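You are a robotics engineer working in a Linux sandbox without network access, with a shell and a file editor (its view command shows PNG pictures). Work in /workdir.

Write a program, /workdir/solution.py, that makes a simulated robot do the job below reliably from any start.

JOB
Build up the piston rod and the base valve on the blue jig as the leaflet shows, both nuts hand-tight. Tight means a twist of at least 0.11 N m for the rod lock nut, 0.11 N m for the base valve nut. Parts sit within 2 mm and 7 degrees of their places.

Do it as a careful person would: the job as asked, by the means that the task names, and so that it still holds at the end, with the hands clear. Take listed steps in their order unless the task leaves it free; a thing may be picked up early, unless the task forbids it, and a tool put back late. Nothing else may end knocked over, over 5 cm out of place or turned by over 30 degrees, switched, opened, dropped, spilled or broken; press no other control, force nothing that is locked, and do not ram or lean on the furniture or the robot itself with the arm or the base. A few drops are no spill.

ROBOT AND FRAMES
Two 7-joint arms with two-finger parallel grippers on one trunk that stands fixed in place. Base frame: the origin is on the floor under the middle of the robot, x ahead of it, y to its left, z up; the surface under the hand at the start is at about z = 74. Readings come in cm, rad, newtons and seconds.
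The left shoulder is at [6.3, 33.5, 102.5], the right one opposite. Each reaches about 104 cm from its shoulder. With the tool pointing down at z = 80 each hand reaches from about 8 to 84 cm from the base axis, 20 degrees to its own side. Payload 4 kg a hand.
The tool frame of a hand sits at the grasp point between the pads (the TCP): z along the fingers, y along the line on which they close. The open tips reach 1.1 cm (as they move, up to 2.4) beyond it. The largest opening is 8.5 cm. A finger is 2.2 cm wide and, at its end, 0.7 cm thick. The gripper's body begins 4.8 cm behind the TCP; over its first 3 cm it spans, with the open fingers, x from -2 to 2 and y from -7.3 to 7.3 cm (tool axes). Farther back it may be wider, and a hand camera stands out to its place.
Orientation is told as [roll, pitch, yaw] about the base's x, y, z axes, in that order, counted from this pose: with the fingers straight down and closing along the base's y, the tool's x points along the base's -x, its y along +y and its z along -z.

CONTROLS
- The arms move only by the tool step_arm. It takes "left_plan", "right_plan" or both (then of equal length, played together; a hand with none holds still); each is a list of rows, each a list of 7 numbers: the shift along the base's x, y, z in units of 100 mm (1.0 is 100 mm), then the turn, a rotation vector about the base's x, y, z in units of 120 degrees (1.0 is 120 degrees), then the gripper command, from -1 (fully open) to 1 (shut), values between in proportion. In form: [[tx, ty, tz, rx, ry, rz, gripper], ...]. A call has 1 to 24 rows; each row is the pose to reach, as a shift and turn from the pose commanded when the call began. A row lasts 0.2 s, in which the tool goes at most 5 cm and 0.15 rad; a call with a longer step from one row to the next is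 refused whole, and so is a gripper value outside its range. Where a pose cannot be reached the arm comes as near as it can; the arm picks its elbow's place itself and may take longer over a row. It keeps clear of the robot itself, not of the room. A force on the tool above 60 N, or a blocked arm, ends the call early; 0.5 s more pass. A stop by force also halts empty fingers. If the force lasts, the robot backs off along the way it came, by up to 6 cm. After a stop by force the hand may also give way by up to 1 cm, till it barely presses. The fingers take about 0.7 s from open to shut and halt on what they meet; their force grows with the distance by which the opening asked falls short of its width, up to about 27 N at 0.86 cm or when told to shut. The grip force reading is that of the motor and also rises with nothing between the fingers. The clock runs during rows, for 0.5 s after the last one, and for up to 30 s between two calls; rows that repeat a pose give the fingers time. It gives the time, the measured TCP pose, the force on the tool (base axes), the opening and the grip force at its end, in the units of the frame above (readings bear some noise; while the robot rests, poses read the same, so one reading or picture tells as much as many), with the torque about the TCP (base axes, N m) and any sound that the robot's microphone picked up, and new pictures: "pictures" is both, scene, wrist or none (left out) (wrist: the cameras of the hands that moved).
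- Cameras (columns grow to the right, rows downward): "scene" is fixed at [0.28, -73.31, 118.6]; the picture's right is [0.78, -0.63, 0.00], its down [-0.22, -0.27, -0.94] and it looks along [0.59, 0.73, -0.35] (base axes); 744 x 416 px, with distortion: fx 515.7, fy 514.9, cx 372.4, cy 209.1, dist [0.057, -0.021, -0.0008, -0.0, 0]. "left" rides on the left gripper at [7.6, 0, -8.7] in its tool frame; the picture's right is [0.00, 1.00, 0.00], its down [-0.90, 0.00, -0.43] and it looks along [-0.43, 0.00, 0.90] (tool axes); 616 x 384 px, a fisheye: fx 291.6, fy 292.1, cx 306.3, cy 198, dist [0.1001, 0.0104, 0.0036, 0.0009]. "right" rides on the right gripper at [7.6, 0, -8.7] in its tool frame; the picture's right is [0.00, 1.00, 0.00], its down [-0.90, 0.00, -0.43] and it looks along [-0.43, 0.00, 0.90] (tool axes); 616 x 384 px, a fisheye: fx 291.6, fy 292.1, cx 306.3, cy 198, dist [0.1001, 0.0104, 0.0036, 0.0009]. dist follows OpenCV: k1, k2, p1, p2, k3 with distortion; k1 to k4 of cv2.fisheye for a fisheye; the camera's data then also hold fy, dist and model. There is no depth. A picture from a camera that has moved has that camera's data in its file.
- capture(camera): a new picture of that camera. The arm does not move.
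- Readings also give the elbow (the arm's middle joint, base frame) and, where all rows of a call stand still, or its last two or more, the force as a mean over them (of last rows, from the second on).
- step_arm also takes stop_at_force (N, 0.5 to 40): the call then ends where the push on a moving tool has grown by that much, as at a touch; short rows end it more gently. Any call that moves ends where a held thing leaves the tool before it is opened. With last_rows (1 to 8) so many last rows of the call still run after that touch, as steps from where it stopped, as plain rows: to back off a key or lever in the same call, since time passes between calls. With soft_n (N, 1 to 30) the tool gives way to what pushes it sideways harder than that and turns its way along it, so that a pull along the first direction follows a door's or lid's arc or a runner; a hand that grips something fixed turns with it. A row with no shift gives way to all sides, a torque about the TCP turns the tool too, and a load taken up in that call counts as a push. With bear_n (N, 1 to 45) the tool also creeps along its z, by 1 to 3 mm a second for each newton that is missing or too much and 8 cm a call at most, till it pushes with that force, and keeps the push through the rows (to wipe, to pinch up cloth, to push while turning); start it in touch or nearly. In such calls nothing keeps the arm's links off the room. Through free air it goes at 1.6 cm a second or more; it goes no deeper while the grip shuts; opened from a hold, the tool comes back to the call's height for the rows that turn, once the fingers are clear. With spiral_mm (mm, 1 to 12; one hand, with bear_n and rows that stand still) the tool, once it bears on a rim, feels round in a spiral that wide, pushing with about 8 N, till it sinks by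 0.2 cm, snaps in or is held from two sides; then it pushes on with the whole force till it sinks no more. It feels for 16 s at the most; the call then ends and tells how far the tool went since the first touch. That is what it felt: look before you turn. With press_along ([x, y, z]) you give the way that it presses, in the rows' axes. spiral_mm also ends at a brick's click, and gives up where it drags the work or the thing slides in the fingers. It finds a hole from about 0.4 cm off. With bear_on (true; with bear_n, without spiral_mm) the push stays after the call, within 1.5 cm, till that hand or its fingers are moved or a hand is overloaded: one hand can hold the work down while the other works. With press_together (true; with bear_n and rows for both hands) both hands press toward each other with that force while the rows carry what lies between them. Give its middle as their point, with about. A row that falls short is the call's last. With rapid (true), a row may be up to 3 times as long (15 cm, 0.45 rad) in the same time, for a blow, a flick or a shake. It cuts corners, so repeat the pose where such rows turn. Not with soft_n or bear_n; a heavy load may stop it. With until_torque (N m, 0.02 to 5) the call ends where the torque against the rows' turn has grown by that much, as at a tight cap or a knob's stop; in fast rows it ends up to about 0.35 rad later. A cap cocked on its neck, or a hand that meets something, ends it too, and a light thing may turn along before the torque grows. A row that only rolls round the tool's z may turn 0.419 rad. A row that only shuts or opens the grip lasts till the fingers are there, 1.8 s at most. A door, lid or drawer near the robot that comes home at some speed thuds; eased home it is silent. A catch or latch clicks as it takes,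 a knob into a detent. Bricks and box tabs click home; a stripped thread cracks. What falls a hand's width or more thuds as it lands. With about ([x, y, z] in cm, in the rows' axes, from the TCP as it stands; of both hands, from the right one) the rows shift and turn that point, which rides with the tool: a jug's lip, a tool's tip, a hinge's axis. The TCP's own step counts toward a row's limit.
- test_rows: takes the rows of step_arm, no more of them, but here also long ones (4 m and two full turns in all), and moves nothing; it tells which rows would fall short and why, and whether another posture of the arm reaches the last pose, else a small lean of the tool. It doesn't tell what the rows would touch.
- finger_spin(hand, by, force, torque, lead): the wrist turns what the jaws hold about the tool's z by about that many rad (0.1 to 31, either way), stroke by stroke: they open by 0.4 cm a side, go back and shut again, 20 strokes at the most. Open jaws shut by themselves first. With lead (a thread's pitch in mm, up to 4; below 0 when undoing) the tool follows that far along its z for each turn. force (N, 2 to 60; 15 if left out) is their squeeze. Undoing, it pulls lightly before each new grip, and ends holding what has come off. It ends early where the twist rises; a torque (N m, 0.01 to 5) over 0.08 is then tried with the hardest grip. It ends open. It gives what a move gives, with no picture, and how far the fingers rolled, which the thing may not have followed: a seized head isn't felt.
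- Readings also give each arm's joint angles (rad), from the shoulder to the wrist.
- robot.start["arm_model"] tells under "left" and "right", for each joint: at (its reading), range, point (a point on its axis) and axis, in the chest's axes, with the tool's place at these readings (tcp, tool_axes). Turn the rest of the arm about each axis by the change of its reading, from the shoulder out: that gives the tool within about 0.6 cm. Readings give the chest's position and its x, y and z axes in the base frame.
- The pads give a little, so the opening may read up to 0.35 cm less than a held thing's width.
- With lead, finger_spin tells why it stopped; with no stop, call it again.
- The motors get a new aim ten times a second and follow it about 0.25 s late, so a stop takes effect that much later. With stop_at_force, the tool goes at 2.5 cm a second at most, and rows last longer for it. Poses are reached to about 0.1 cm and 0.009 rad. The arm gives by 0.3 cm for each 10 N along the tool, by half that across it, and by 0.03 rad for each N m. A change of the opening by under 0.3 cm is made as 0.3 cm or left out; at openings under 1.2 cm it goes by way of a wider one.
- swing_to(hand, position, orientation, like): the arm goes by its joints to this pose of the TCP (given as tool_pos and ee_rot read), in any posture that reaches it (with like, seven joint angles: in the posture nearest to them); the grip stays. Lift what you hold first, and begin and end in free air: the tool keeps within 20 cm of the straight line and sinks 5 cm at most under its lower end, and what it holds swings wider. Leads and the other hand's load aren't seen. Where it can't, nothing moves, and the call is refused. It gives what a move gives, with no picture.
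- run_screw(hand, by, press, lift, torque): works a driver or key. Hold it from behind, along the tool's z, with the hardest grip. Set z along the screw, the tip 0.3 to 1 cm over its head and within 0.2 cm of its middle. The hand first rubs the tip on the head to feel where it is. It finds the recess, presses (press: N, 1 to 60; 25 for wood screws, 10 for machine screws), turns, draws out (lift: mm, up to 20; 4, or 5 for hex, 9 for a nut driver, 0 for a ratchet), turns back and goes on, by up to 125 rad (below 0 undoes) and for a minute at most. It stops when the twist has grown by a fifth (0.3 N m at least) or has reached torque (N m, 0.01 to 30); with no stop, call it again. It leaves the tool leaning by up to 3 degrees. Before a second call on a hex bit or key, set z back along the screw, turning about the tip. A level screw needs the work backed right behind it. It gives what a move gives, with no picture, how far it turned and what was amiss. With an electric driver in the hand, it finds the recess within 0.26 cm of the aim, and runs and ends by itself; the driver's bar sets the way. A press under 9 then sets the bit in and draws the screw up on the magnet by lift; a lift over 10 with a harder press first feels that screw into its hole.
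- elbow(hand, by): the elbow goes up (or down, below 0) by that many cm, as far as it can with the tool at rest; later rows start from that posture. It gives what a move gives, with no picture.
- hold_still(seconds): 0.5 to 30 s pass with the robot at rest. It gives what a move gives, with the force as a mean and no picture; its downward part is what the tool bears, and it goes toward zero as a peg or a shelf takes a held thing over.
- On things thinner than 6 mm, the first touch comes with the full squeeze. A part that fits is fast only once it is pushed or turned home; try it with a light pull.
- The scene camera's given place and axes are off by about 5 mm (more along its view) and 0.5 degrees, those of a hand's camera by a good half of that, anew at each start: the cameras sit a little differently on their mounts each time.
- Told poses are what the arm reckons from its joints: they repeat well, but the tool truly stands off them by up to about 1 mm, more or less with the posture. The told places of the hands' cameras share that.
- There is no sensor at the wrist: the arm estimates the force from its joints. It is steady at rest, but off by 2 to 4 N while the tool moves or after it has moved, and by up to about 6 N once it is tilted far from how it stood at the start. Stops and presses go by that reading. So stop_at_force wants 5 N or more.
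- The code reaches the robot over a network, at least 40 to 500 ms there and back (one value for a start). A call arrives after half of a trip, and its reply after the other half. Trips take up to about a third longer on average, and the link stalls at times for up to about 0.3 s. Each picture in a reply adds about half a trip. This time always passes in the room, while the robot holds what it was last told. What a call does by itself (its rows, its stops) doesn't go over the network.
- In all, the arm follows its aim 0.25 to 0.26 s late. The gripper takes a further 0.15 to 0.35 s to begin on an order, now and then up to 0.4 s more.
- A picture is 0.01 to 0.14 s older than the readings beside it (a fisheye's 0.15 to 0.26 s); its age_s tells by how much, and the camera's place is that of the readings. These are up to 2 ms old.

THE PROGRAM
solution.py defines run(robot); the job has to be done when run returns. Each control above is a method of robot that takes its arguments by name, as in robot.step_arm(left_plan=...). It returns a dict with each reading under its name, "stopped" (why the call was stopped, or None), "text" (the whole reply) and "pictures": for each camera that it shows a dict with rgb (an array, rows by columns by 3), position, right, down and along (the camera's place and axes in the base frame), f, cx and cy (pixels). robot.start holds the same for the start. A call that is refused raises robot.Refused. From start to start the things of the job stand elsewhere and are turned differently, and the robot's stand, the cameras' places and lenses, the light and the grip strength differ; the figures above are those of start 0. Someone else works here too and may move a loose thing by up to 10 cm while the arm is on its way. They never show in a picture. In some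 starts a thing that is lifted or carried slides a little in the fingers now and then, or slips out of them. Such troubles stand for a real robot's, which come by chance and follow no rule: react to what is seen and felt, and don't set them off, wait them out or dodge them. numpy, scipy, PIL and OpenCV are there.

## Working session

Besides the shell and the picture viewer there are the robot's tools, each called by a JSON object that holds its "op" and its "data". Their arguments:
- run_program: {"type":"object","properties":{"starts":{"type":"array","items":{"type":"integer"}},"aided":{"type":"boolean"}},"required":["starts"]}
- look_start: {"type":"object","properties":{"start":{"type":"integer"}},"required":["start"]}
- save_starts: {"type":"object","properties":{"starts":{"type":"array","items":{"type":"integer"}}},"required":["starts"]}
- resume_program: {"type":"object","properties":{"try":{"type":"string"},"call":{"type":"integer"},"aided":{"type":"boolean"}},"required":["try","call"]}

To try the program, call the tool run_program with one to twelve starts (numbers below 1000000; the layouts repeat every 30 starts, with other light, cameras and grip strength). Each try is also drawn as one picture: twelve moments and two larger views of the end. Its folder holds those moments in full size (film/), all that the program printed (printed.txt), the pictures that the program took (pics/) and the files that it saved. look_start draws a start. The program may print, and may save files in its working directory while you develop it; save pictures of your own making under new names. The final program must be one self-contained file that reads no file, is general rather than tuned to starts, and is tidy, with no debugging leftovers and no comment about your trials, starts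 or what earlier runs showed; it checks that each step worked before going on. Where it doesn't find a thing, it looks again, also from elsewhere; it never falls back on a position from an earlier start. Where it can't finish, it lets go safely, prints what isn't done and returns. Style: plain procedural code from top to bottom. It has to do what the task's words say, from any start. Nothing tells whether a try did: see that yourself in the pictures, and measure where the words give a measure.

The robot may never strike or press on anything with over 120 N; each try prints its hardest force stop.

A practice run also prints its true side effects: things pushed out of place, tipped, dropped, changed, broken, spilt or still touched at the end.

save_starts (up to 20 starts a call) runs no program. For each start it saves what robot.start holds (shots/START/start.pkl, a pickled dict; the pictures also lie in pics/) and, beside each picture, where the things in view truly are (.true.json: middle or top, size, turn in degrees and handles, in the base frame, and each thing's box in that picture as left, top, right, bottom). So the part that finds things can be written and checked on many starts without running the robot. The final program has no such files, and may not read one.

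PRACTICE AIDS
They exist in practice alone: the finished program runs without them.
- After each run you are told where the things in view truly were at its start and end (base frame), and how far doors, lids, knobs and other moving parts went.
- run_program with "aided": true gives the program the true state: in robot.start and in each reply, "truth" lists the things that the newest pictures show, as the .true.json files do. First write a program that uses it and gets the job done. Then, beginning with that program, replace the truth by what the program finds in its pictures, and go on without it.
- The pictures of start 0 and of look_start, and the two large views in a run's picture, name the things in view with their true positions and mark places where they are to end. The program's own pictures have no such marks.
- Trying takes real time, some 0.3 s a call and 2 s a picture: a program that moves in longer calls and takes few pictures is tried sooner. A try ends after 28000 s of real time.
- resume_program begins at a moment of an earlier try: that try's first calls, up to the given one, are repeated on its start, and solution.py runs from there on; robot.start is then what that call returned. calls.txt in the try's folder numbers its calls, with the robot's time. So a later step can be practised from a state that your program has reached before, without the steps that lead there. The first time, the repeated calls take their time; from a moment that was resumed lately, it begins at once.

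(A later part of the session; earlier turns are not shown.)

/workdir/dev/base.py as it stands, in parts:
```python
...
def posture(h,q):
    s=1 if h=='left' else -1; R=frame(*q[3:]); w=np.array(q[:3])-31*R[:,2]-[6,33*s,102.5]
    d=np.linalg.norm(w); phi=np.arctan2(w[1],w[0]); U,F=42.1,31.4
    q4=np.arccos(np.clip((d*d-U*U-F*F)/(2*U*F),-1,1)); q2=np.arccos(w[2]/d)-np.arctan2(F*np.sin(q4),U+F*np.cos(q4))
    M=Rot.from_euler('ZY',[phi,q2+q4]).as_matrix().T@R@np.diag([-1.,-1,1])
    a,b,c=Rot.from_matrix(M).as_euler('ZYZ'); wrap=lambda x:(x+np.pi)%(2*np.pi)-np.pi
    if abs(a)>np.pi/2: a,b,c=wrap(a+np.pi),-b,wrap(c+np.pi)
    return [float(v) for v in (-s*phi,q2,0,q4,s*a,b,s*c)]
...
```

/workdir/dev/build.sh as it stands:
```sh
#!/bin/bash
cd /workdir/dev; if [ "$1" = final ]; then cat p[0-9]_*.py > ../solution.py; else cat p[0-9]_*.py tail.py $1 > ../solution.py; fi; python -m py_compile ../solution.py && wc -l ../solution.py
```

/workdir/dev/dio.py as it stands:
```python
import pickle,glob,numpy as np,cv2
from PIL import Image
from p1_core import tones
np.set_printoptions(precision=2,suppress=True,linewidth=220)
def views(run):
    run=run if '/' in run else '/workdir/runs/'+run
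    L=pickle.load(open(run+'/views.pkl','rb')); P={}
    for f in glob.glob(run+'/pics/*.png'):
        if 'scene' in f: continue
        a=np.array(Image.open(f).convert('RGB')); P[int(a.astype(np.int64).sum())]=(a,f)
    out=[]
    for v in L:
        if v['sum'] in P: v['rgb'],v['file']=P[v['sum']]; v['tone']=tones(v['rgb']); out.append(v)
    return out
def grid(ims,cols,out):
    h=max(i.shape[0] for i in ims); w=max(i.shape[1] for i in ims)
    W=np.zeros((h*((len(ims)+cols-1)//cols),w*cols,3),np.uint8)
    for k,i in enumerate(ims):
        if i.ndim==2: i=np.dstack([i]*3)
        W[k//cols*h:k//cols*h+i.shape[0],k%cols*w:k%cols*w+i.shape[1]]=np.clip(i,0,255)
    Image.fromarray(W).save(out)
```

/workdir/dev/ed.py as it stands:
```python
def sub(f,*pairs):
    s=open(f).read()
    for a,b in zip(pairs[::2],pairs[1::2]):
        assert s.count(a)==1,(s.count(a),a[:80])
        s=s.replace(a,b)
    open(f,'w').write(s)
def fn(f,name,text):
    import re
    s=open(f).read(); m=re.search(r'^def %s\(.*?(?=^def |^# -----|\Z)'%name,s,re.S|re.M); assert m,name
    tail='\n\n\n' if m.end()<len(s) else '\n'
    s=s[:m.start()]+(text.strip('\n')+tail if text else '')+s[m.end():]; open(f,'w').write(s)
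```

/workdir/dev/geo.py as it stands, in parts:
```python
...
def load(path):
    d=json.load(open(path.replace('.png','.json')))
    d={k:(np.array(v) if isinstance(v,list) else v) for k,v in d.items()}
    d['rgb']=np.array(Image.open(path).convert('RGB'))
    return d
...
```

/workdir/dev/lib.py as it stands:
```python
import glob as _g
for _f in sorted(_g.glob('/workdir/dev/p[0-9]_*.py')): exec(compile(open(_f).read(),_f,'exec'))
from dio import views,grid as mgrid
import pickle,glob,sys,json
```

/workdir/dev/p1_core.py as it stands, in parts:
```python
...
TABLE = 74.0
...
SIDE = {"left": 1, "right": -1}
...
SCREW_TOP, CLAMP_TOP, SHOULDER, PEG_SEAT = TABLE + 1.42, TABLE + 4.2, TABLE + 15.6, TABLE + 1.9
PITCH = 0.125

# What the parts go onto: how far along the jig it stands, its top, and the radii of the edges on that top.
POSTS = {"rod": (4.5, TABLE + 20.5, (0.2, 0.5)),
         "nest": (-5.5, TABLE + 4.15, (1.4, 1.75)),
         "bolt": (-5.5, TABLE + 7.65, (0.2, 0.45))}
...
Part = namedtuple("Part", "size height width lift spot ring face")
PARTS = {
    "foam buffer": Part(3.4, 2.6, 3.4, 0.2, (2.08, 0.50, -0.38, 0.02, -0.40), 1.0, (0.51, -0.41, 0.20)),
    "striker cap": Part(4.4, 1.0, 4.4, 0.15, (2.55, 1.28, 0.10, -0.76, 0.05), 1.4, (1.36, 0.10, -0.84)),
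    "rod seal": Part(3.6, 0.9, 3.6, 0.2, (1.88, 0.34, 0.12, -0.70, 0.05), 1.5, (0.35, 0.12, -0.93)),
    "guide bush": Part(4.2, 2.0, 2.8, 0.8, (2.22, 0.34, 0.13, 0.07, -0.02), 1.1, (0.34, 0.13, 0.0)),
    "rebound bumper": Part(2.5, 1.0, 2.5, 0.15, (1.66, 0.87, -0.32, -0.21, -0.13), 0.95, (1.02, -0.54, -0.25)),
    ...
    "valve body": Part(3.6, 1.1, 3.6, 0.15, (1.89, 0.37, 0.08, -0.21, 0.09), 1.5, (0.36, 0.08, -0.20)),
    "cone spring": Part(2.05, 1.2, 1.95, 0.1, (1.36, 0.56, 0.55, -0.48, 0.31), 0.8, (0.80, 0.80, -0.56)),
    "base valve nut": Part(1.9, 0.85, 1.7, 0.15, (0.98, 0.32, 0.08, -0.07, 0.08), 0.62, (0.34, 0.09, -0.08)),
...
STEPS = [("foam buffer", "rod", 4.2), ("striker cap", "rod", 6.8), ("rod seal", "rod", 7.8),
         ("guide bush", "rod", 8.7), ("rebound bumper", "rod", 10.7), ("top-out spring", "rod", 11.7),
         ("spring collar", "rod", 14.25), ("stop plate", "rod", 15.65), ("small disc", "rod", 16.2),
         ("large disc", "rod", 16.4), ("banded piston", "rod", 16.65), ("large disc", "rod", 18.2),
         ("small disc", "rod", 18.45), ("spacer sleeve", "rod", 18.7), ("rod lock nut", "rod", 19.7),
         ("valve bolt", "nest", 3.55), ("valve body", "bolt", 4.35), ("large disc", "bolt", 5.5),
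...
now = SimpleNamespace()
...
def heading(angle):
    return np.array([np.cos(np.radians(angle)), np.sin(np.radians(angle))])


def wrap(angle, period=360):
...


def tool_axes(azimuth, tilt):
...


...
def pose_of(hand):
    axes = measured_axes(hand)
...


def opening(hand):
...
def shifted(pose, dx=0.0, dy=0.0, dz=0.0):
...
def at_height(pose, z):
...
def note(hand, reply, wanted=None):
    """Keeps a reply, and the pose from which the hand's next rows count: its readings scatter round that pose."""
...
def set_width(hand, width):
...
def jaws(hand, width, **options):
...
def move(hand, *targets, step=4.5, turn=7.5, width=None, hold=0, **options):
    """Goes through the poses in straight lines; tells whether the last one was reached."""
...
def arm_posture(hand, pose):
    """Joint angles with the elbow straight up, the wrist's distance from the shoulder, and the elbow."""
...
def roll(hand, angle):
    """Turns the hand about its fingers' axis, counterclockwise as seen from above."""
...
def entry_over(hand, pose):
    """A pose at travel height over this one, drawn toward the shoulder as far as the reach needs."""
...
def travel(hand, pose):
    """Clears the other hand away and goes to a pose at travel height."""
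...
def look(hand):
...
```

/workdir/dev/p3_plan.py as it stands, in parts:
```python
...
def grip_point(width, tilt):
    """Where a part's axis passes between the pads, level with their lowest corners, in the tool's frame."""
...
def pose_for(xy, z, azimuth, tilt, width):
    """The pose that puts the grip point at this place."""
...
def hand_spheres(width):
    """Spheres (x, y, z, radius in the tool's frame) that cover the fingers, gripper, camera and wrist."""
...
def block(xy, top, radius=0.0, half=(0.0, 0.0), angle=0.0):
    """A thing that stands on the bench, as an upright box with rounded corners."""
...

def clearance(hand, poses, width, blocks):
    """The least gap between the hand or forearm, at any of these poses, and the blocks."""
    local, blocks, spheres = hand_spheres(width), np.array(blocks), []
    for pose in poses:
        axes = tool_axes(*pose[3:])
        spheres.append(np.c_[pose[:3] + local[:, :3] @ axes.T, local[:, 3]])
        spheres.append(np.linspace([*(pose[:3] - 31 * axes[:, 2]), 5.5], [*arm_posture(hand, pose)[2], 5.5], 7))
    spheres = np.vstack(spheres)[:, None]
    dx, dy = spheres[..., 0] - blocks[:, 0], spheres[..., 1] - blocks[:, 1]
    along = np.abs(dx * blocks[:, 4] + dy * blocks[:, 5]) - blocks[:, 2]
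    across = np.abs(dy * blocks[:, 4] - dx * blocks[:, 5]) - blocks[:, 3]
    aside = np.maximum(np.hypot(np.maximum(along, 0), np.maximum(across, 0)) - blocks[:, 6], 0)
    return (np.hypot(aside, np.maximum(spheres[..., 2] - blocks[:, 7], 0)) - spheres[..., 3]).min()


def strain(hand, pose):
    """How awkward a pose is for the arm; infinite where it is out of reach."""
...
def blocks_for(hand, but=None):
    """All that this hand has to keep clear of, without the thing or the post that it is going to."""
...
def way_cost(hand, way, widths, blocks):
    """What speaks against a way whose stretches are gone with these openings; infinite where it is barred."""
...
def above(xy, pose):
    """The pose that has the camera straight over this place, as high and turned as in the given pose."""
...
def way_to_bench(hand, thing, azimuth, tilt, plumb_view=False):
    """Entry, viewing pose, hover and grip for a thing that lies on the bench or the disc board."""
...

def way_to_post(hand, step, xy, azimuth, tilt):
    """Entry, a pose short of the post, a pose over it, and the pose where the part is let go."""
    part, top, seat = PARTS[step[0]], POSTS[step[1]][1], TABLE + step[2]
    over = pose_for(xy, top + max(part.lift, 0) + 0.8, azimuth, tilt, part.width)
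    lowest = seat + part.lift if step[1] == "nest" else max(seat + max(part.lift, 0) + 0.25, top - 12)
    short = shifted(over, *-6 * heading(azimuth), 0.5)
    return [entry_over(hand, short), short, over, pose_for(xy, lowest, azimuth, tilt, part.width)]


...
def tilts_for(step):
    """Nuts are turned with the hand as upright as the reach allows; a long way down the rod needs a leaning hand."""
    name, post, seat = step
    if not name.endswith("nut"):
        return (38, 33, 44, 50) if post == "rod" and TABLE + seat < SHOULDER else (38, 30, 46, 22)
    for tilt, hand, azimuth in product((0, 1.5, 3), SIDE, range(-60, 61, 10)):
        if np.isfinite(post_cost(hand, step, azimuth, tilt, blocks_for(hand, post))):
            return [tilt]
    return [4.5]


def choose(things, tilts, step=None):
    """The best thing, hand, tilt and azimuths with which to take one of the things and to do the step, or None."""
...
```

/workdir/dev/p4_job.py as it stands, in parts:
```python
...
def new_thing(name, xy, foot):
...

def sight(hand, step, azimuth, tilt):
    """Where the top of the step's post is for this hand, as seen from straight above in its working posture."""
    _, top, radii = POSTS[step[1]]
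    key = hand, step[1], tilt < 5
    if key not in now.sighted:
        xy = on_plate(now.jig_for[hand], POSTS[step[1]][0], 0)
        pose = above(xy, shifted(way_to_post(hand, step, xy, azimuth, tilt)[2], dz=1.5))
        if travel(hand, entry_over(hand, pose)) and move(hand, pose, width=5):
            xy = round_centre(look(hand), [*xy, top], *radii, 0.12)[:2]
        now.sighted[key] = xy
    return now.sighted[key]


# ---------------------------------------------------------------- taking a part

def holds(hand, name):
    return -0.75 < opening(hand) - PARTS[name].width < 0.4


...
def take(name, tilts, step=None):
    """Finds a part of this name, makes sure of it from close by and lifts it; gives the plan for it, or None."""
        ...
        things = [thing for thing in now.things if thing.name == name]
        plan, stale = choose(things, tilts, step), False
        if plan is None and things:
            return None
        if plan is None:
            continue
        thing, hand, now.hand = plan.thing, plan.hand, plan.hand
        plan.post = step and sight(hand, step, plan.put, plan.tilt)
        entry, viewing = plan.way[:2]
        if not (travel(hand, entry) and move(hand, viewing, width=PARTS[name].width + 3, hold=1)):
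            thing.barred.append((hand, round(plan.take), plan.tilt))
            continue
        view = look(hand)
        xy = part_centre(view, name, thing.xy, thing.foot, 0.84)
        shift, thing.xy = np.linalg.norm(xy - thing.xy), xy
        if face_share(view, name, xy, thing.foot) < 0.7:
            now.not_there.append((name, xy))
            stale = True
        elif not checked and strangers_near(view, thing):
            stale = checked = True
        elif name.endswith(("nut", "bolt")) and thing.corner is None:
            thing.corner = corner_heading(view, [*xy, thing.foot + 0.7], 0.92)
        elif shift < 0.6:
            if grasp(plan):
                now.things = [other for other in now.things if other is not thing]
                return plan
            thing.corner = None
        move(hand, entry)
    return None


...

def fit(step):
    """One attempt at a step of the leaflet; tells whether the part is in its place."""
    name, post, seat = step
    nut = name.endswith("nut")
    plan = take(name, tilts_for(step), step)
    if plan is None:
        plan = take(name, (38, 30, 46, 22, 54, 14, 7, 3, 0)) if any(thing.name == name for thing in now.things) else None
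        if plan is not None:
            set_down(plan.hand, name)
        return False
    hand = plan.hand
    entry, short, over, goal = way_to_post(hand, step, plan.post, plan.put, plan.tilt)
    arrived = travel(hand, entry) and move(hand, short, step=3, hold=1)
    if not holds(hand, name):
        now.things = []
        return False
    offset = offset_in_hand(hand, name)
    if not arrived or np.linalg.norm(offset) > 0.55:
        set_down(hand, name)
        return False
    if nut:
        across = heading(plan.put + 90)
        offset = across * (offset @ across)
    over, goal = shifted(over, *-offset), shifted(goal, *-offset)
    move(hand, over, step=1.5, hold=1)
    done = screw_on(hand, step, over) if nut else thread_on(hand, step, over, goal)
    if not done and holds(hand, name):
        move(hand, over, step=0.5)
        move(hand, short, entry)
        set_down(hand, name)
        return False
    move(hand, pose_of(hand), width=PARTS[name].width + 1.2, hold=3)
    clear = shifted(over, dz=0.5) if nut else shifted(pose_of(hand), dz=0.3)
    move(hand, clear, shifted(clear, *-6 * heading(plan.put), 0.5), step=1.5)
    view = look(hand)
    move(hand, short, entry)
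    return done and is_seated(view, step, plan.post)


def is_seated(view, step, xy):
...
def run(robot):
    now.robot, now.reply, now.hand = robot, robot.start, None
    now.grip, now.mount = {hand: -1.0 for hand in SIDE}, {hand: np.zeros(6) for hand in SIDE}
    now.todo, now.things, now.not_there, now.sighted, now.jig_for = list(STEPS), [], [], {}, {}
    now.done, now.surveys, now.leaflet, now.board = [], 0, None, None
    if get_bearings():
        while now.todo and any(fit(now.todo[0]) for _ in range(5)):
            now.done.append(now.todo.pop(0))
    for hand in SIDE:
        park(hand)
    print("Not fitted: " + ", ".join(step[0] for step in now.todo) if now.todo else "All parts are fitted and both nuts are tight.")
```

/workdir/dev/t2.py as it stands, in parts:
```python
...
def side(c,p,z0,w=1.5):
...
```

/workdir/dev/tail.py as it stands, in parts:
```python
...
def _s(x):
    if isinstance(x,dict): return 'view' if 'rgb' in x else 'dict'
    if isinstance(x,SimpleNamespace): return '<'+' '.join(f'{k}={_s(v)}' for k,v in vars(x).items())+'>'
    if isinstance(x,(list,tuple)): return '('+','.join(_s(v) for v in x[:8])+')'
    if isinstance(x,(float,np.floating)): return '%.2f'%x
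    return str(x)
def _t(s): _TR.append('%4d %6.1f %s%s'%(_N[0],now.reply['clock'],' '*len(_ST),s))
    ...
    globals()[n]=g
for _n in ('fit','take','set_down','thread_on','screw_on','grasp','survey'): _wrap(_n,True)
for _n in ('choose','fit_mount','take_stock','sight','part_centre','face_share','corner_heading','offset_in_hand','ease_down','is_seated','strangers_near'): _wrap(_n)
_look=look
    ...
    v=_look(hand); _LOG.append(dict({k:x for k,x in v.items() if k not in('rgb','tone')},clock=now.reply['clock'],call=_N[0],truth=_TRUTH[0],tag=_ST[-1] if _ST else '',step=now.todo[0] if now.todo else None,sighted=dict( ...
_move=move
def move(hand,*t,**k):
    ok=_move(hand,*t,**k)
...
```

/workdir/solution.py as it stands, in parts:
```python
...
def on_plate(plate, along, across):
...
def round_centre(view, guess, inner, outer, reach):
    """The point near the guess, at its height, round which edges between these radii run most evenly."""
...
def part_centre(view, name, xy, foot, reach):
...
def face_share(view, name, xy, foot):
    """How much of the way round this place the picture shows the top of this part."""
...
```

```bash
cd /workdir; grep -n -A26 ">screw_on" runs/019_start90/trace.txt | cut -c1-250 | sed -n '1,4p;15,26p'; grep -n -A26 ">screw_on" runs/019_start101/trace.txt | cut -c1-250 | tail -14; tail -5 runs/019_start101/calls.txt | cut -c1-200; cat runs/019_start101/printed.txt | tail -5
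```

```text
284: 474 1026.5  >screw_on (left,(rod lock nut,rod,19.70),[ 59.96   7.38  97.94 -30.21   0.  ])
285- 479 1035.6   move! left want [ 59.96   7.38  96.64 -30.21   0.  ] at [ 59.96   7.4   97.08 -30.29   0.11] F [-0.1, -1.0, -1.2] w 1.68 stopped in row 16 (left hand): the force on the tool changed by as much as was asked; the commanded pose now l
286- 480 1035.6   spin [59.93, 7.4, 97.06] yaw 30 F [0.8, -0.1, 0.2] w 2.6 ['fingers rolled: 2.094', 'strokes: 2']
287- 482 1046.4   spin [59.85, 7.43, 97.01] yaw 30 F [0.2, -1.7, 0.3] w 2.6 ['fingers rolled: 2.094', 'strokes: 2']
298- 535 1210.1   spin [59.87, 7.37, 96.55] yaw 31 F [-0.6, -0.1, 0.1] w 2.6 ['fingers rolled: 2.094', 'strokes: 2']
299- 541 1226.4   spin [59.79, 7.36, 96.54] yaw 31 F [0.1, -0.7, 1.0] w 2.6 ['fingers rolled: 2.094', 'strokes: 2']
300- 544 1238.9   spin [59.85, 7.36, 96.53] yaw 31 F [0.0, 0.6, 0.2] w 2.6 ['fingers rolled: 2.094', 'strokes: 2']
301- 548 1253.0   spin [59.89, 7.38, 96.44] yaw 31 F [-0.4, -1.4, 0.9] w 2.6 ['fingers rolled: 2.094', 'strokes: 2']
302- 554 1269.0   spin [59.91, 7.38, 96.35] yaw 31 F [0.1, -0.2, 0.3] w 2.6 ['fingers rolled: 2.094', 'strokes: 2']
303- 557 1281.4   spin [59.91, 7.46, 96.37] yaw 136 F [0.0, 0.2, -0.3] w 2.68 ['fingers rolled: 0.716', 'strokes: 2', 'stopped: the twist at the wrist rose to the torque asked for']
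304- 560 1297.6   spin [59.93, 7.42, 96.36] yaw 135 F [0.7, -1.8, 0.7] w 2.84 ['fingers rolled: 0.017', 'strokes: 2', 'stopped: the twist at the wrist rose to the torque asked for']
305- 565 1315.5  screw_on  -> True
306- 569 1322.8   face_share (view,rod lock nut,[60.    7.44],93.70) -> 0.58
307- 569 1322.8  is_seated (view,(rod lock nut,rod,19.70),[60.    7.44]) -> True
308- 569 1322.8 fit  -> True
309- 569 1322.8 >fit ((valve bolt,nest,3.55))
340- 618 1161.0   spin [69.87, 7.51, 96.55] yaw 40 F [0.4, -0.9, -1.5] w 2.65 ['fingers rolled: 2.094', 'strokes: 2']
341- 624 1175.5   spin [69.92, 7.48, 96.49] yaw 40 F [-0.7, -0.4, -0.9] w 2.65 ['fingers rolled: 2.094', 'strokes: 2']
342- 630 1190.2   spin [69.83, 7.48, 96.42] yaw 41 F [-1.0, 0.2, -0.6] w 2.65 ['fingers rolled: 2.094', 'strokes: 2']
343- 632 1201.7   spin [69.79, 7.37, 96.42] yaw 41 F [-0.9, -0.5, -0.5] w 2.65 ['fingers rolled: 2.094', 'strokes: 2']
344- 635 1213.5   spin [69.81, 7.48, 96.38] yaw 41 F [-1.1, -0.6, -1.0] w 2.65 ['fingers rolled: 2.094', 'strokes: 2']
345- 637 1224.7   spin [69.88, 7.48, 96.32] yaw 41 F [-0.6, -0.1, -1.2] w 2.65 ['fingers rolled: 2.094', 'strokes: 2']
346- 643 1239.1   spin [69.85, 7.48, 96.32] yaw 144 F [-0.6, -0.7, -0.4] w 2.69 ['fingers rolled: 0.733', 'strokes: 2', 'stopped: the twist at the wrist rose to the torque asked for']
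347- 645 1253.9   spin [69.84, 7.51, 96.32] yaw 141 F [0.3, -0.3, -1.3] w 2.89 ['fingers rolled: 0.035', 'strokes: 2', 'stopped: the twist at the wrist rose to the torque asked for']
348- 650 1269.4  screw_on  -> True
349- 654 1275.2   face_share (view,rod lock nut,[69.88  7.41],93.70) -> 0.65
350- 654 1275.2  is_seated (view,(rod lock nut,rod,19.70),[69.88  7.41]) -> True
351- 654 1275.2 fit  -> True
352- 654 1275.2 >fit ((valve bolt,nest,3.55))
353- 654 1275.2  >take (valve bolt,(38,30,46,22),(valve bolt,nest,3.55))
811 1590.5 s step_arm
812 1593.1 s step_arm
813 1594.7 s step_arm
814 1598.3 s step_arm
815 1602.8 s swing_to
retry valve bolt call 713
retry valve bolt call 736
retry valve bolt call 761
retry valve bolt call 814
Not fitted: valve bolt, valve body, large disc, cone spring, base valve nut
```

```bash
cd /workdir/dev; cat > e19.py <<'E'
from lib import *
K=pickle.load(open('stock.pkl','rb'))
full={'foam':'foam buffer','cap':'striker cap','seal':'rod seal','bush':'guide bush','bumper':'rebound bumper','spring':'top-out spring','collar':'spring collar','stop':'stop plate','small':'small disc','large':'large disc','piston':'banded piston','sleeve':'spacer sleeve','lock nut':'rod lock nut','bolt':'valve bolt','body':'valve body','cone':'cone spring','base nut':'base valve nut'}
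for r in sorted(K):
    now.jig,now.board,now.leaflet,L=K[r]; now.hand=None
    now.things=[new_thing(full[n],xy,TABLE) for n,xy in L if n in('cone','base nut')]
    step=STEPS[18]; now.done=STEPS[:18]
    T=[t for t in now.things if t.name==step[0]]
    p=choose(T,(0,),step)
    print(r,r%30,'jig',now.jig[0],'cone',T[0].xy,p and (p.hand,round(p.take),round(p.put)))
E
python e19.py
```

```text
60 0 jig [59.88  2.95] cone [41.99  8.4 ] ('right', 50, 30)
61 1 jig [ 64.97 -11.96] cone [ 75.93 -15.92] None
62 2 jig [64.98 -6.96] cone [ 52.8 -45.6] ('right', -20, 30)
63 3 jig [60.01 -6.94] cone [ 43.07 -15.99] ('right', 40, 30)
65 5 jig [59.98 -7.15] cone [ 67.82 -16.79] ('right', 20, 30)
66 6 jig [64.98 -1.98] cone [ 53.96 -21.95] ('right', 10, 30)
67 7 jig [60.13  3.01] cone [52.98  3.17] ('right', -30, 30)
68 8 jig [59.99 -7.11] cone [ 48.82 -36.14] ('right', 0, 30)
69 9 jig [64.94 -1.93] cone [ 74.41 -42.7 ] ('right', -10, 30)
70 10 jig [65.01  3.02] cone [46.54 -7.85] ('right', 30, 30)
72 12 jig [60.03  2.99] cone [ 52.89 -24.17] ('right', 10, 30)
```

```bash
cd /workdir/dev; cp p4_job.py old_p4.txt; cat > /tmp/ed1.py <<'E'
from ed import *
f='p4_job.py'
fn(f,'sight','''
def sight(hand, step, azimuth, tilt):
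    """Where the top of the step's post is for this hand, as seen from straight above in its working posture."""
    along, top, radii = POSTS[step[1]]
    key = hand, step[1], round(azimuth / 10), tilt
    if key not in now.sighted:
        xy = on_plate(now.jig_for[hand], along, 0)
        pose = pose_for(xy, top + 2.3, azimuth, tilt, 2)
        arrived = travel(hand, entry_over(hand, above(xy, pose)))
        for _ in range(4):
            if not (arrived and move(hand, above(xy, pose), width=5, hold=2)):
                return xy
            xy, before = round_centre(look(hand), [*xy, top], *radii, 0.12)[:2], xy
            if np.linalg.norm(xy - before) < 0.035:
                break
        now.sighted[key] = xy
    return now.sighted[key]
''')
fn(f,'holds','''
def place_in_hand(plan, view):
    """Where the held part's axis and foot belong."""
    place = view["tcp"] + view["tool"] @ grip_point(plan.part.width, plan.tilt)
    return place[:2], place[2] - plan.lift


def holds(plan):
    """Whether the part is between the fingers; the cone spring's light grip tells nothing, so it is looked for."""
    if plan.thing.name == "cone spring":
        view = look(plan.hand)
        return face_share(view, plan.thing.name, *place_in_hand(plan, view)) > 0.2
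    return -0.75 < opening(plan.hand) - plan.part.width < 0.4
''')
fn(f,'grasp','''
def wedge(hand, grip):
    """Slides the pads down the cone spring's flanks till they bear lightly, as a squeeze would shoot it out."""
    free = opening(hand)
    for height in np.arange(0.35, -0.12, -0.05):
        lower(hand, shifted(grip, dz=height), 0.2, 12)
        if now.reply[hand + "_finger_force"] >= 1.5 or opening(hand) > free + 0.07:
            return


def grasp(plan):
    """Goes down from the viewing pose, takes the thing between the fingers and lifts it a little."""
    hand, width, cone = plan.hand, plan.part.width, plan.thing.name == "cone spring"
    hover, grip = way_to_bench(hand, plan.thing, plan.take, plan.tilt)[2:]
    if move(hand, hover, width=width + 0.9 * (not cone), hold=4) and lower(hand, shifted(grip, dz=0.6), 0.4, 9):
        if cone:
            wedge(hand, grip)
        else:
            if not lower(hand, grip, 0.15, 9):
                move(hand, shifted(pose_of(hand), dz=0.1))
            jaws(hand, max(width - 1, 0))
            if not holds(plan):
                jaws(hand, width + 0.9)
        move(hand, shifted(grip, dz=2), step=0.3)
    move(hand, hover, step=1.5)
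    return holds(plan)
''')
sub(f,'''                now.things = [other for other in now.things if other is not thing]
                return plan
            thing.corner = None
        move(hand, entry)''','''                now.things = [other for other in now.things if other is not thing]
                return plan
            thing.corner = None
        move(hand, viewing, entry)''',
'''        entry, viewing = plan.way[:2]
        if not (travel''','''        plan.part, plan.lift = PARTS[name], max(PARTS[name].lift, TABLE + 0.06 - thing.foot)
        entry, viewing = plan.way[:2]
        if not (travel''')
fn(f,'set_down','''
def set_down(plan):
    """Lays the held part on a free place of the bench that an upright hand reaches well, by a low way if one is free."""
    hand, name, here = plan.hand, plan.thing.name, pose_of(plan.hand)
    blocks, widths, options = blocks_for(hand), [plan.part.width + 1] * 3, []
    for x, y, turn in product(range(36, 76, 4), range(-48, 49, 6), (0, -40, 40)):
        thing = new_thing(name, np.array([x, y], float), TABLE)
        azimuth = turn + np.degrees(np.arctan2(y - 33 * SIDE[hand], x - 6))
        room = clearance_of(thing, blocks)
        if room > 3 and 42 < np.hypot(x - 6, y - 33 * SIDE[hand]) < 68:
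            way = way_to_bench(hand, thing, azimuth, plan.tilt)
            cost = way_cost(hand, way, widths, blocks) + 0.1 * np.linalg.norm(thing.xy - here[:2]) - 2 * min(room, 7)
            options.append((cost, way, thing))
    _, (entry, _, hover, grip), thing = min(options, key=lambda option: option[0])
    path = np.linspace(here, np.r_[hover[:3], here[3] + wrap(hover[3] - here[3]), hover[4]], 12)
    if clearance(hand, path, widths[0], blocks) < 1.5 or not np.isfinite(sum(strain(hand, pose) for pose in path)):
        travel(hand, entry)
    move(hand, hover, step=2, turn=4)
    if lower(hand, shifted(grip, dz=1), 0.4, 9):
        lower(hand, grip, 0.1, 6)
    jaws(hand, plan.part.width + 1)
    move(hand, hover, entry, step=2)
    now.things.append(thing)


def bring_nearer(name):
    """Moves a part that no hand can take in the way its step needs."""
    if any(thing.name == name for thing in now.things):
        plan = take(name, (38, 30, 46, 22, 54, 14, 7, 3, 0))
        if plan is not None:
            set_down(plan)
''')
fn(f,'offset_in_hand','''
def offset_in_hand(plan):
    """How far the held part's middle lies from its place between the pads."""
    view = look(plan.hand)
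    xy, foot = place_in_hand(plan, view)
    return part_centre(view, plan.thing.name, xy, foot, 0 if plan.thing.name == "valve bolt" else 0.6) - xy


def held_at(plan, foot, shift=0.0, twist=0.0):
    """The pose that has the held part on its post's axis, with its foot at this height."""
    return pose_for(plan.post + shift, foot + plan.lift, plan.put + twist, plan.tilt, plan.part.width)
''')
fn(f,'ease_down','''
def ease_past(plan, ledge, lowest, hexagon):
    """Lowers the held part slowly past a ledge; where it catches, lifts it and tries a little to the side."""
    end = max(ledge - 0.7, lowest)
    for count, (radius, angle) in enumerate(NUDGES):
        shift, twist = radius * heading(plan.put + angle), hexagon * (0, 5, -5)[count % 3]
        move(plan.hand, at_height(pose_of(plan.hand), held_at(plan, ledge + 0.35)[2]), held_at(plan, ledge + 0.35, shift, twist))
        lower(plan.hand, held_at(plan, end, shift, twist), 0.08, 7)
        if pose_of(plan.hand)[2] < held_at(plan, end)[2] + 0.2:
            plan.post, plan.put = plan.post + shift, plan.put + twist
            return True
    return False
''')
fn(f,'thread_on','''
def thread_on(plan, step):
    """Slides the held part down its post, with care at the tip and at the rod's shoulder."""
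    lowest = release_height(step) - plan.lift
    for ledge in [POSTS[step[1]][1]] + [SHOULDER] * (step[1] == "rod" and lowest < SHOULDER):
        lower(plan.hand, held_at(plan, ledge + 0.35), 0.45, 10)
        if not ease_past(plan, ledge, lowest, step[1] == "nest"):
            return False
    any(lower(plan.hand, held_at(plan, lowest), 0.4, 10) for _ in range(3))
    return True
''')
fn(f,'screw_on','''
def screw_on(plan, step):
    """Sets the held nut on the thread and runs it down stroke by stroke, till it is tight twice in a row."""
    hand, top = plan.hand, POSTS[step[1]][1]
    move(hand, held_at(plan, top + 0.4))
    if lower(hand, held_at(plan, top - 0.55), 0.05, 5) or pose_of(hand)[2] > held_at(plan, top + 0.3)[2]:
        return False
    start, way_down, sunk, tight = at_height(held_at(plan, top), pose_of(hand)[2]), top - TABLE - step[2], 0.0, 0
    while tight < 2 and sunk < way_down + 0.4:
        before = pose_of(hand)[3]
        note(hand, now.robot.finger_spin(hand=hand, by=2.094, lead=10 * PITCH, torque=TWIST))
        set_width(hand, 2.8)
        tight = tight + 1 if "twist" in (now.reply["stopped"] or "") else 0
        sunk += max(wrap(before - pose_of(hand)[3]), 20) * PITCH / 360
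        roll(hand, 60 * round(wrap(start[3] - pose_of(hand)[3]) / 60))
        move(hand, np.r_[start[:2], start[2] - sunk, pose_of(hand)[3], start[4]])
    return tight == 2 and sunk > way_down - 0.3
''')
fn(f,'fit','''
def fit(step):
    """One attempt at a step of the leaflet; tells whether the part is in its place."""
    name, post, _ = step
    plan = take(name, tilts_for(step), step)
    if plan is None:
        bring_nearer(name)
        return False
    hand, axis = plan.hand, plan.post
    entry, short, over, _ = way_to_post(hand, step, axis, plan.put, plan.tilt)
    move(hand, plan.way[1], plan.way[0])
    arrived = travel(hand, entry) and move(hand, short, step=3, hold=1)
    if not holds(plan):
        now.things = []
        return False
    offset = offset_in_hand(plan)
    if not arrived or np.linalg.norm(offset) > 0.55:
        set_down(plan)
        return False
    across = heading(plan.put + 90)
    plan.post = axis - (offset if plan.tilt > 15 else across * (offset @ across))
    move(hand, at_height(held_at(plan, TABLE), over[2]), step=1.5, hold=1)
    done = screw_on(plan, step) if name.endswith("nut") else thread_on(plan, step)
    if not done and holds(plan):
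        move(hand, over, step=0.5)
        move(hand, short, entry)
        set_down(plan)
        return False
    jaws(hand, plan.part.width + 1.2)
    clear = shifted(over, dz=0.5) if plan.tilt < 15 else shifted(pose_of(hand), dz=0.3)
    move(hand, clear, shifted(clear, *-6 * heading(plan.put), 0.5), step=1.5)
    view = look(hand)
    move(hand, short, entry)
    return done and is_seated(view, step, axis)
''')
sub(f,'''    now.robot, now.reply, now.hand = robot, robot.start, None
''','''    now.robot, now.hand, now.aim = robot, None, {}
    for hand in SIDE:
        note(hand, robot.start)
''')
f='p3_plan.py'
fn(f,'way_to_post','''
def release_height(step):
    """How low the pads' corners go before the part is let go."""
    part, top, seat = PARTS[step[0]], POSTS[step[1]][1], TABLE + step[2]
    return seat + part.lift if step[1] == "nest" else max(seat + max(part.lift, 0) + 0.25, top - 12)


def way_to_post(hand, step, xy, azimuth, tilt):
    """Entry, a pose short of the post, a pose over it, and the pose where the part is let go."""
    part = PARTS[step[0]]
    over = pose_for(xy, POSTS[step[1]][1] + max(part.lift, 0) + 0.8, azimuth, tilt, part.width)
    short = shifted(over, *-6 * heading(azimuth), 0.5)
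    return [entry_over(hand, short), short, over, pose_for(xy, release_height(step), azimuth, tilt, part.width)]
''')
fn(f,'clearance','''
def gaps(spheres, blocks):
    """The gap between each sphere (x, y, z, radius) and each block."""
    spheres, blocks = np.array(spheres)[:, None], np.array(blocks)
    dx, dy = spheres[..., 0] - blocks[:, 0], spheres[..., 1] - blocks[:, 1]
    along = np.abs(dx * blocks[:, 4] + dy * blocks[:, 5]) - blocks[:, 2]
    across = np.abs(dy * blocks[:, 4] - dx * blocks[:, 5]) - blocks[:, 3]
    aside = np.maximum(np.hypot(np.maximum(along, 0), np.maximum(across, 0)) - blocks[:, 6], 0)
    return np.hypot(aside, np.maximum(spheres[..., 2] - blocks[:, 7], 0)) - spheres[..., 3]


def clearance(hand, poses, width, blocks):
    """The least gap between the hand or forearm, at any of these poses, and the blocks."""
    local, spheres = hand_spheres(width), []
    for pose in poses:
        axes = tool_axes(*pose[3:])
        spheres.append(np.c_[pose[:3] + local[:, :3] @ axes.T, local[:, 3]])
        spheres.append(np.linspace([*(pose[:3] - 31 * axes[:, 2]), 5.5], [*arm_posture(hand, pose)[2], 5.5], 7))
    return gaps(np.vstack(spheres), blocks).min()
''')
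sub(f,'''    if not name.endswith("nut"):
        return (38''','''    if name == "cone spring":
        return 0, 4, 7
    if not name.endswith("nut"):
        return (38''')
sub('p4_job.py','clearance_of(thing, blocks)','gaps([[x, y, TABLE, plan.part.size / 2]], blocks).min()')
f='p1_core.py'
fn(f,'settle','')
sub(f,'PITCH = 0.125\n','''PITCH, TWIST = 0.125, 0.25
NUDGES = [(0, 0)] + [(0.09, angle) for angle in (0, 180, 90, 270)] + [(0.16, angle) for angle in (45, 225, 135, 315, 0, 180, 90, 270)]
''','''Part(2.05, 1.2, 1.95, 0.1,''','''Part(2.05, 1.2, 1.95, 0.12,''')
sub('tail.py',"'ease_down'","'ease_past','holds'","'set_down','thread_on'","'set_down','wedge','thread_on'",
"_move=move\n","""_lower=lower
def lower(hand,pose,step,force):
    ok=_lower(hand,pose,step,force)
    if not ok or _ST[-1:]==['wedge']: _t(f'lower{"" if ok else "!"} {hand} want {pose} at {pose_of(hand)} F {now.reply[hand+"_ft_force"]} w {opening(hand)} g {now.reply[hand+"_finger_force"]} {(now.reply["stopped"] or "")[:70]}')
    return ok
_ep=ease_past
def ease_past(plan,ledge,lowest,hexagon):
    if ledge!=SHOULDER and plan.thing.name.endswith(('disc','plate','sleeve','cone spring','bolt')):
        move(plan.hand,held_at(plan,ledge+0.35),hold=1); _ST.append('tip'); look(plan.hand); _ST.pop()
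    return _ep(plan,ledge,lowest,hexagon)
_move=move
""",
"    if isinstance(x,SimpleNamespace): return","    if isinstance(x,SimpleNamespace) and hasattr(x,'way'): return f'<{x.thing.name} {x.thing.xy} {x.hand} t{x.tilt} {x.take:.0f}/{x.put:.0f} post {getattr(x,\"post\",None)}>'\n    if isinstance(x,SimpleNamespace): return")
E
python /tmp/ed1.py 2>&1 || PYTHONPATH=. python /tmp/ed1.py; ./build.sh; python -m pyflakes ../solution.py 2>&1 | head
```

```text
Traceback (most recent call last):
  File "/tmp/ed1.py", line 1, in <module>
    from ed import *
ModuleNotFoundError: No module named 'ed'
1034 ../solution.py
python3.13: No module named pyflakes
```

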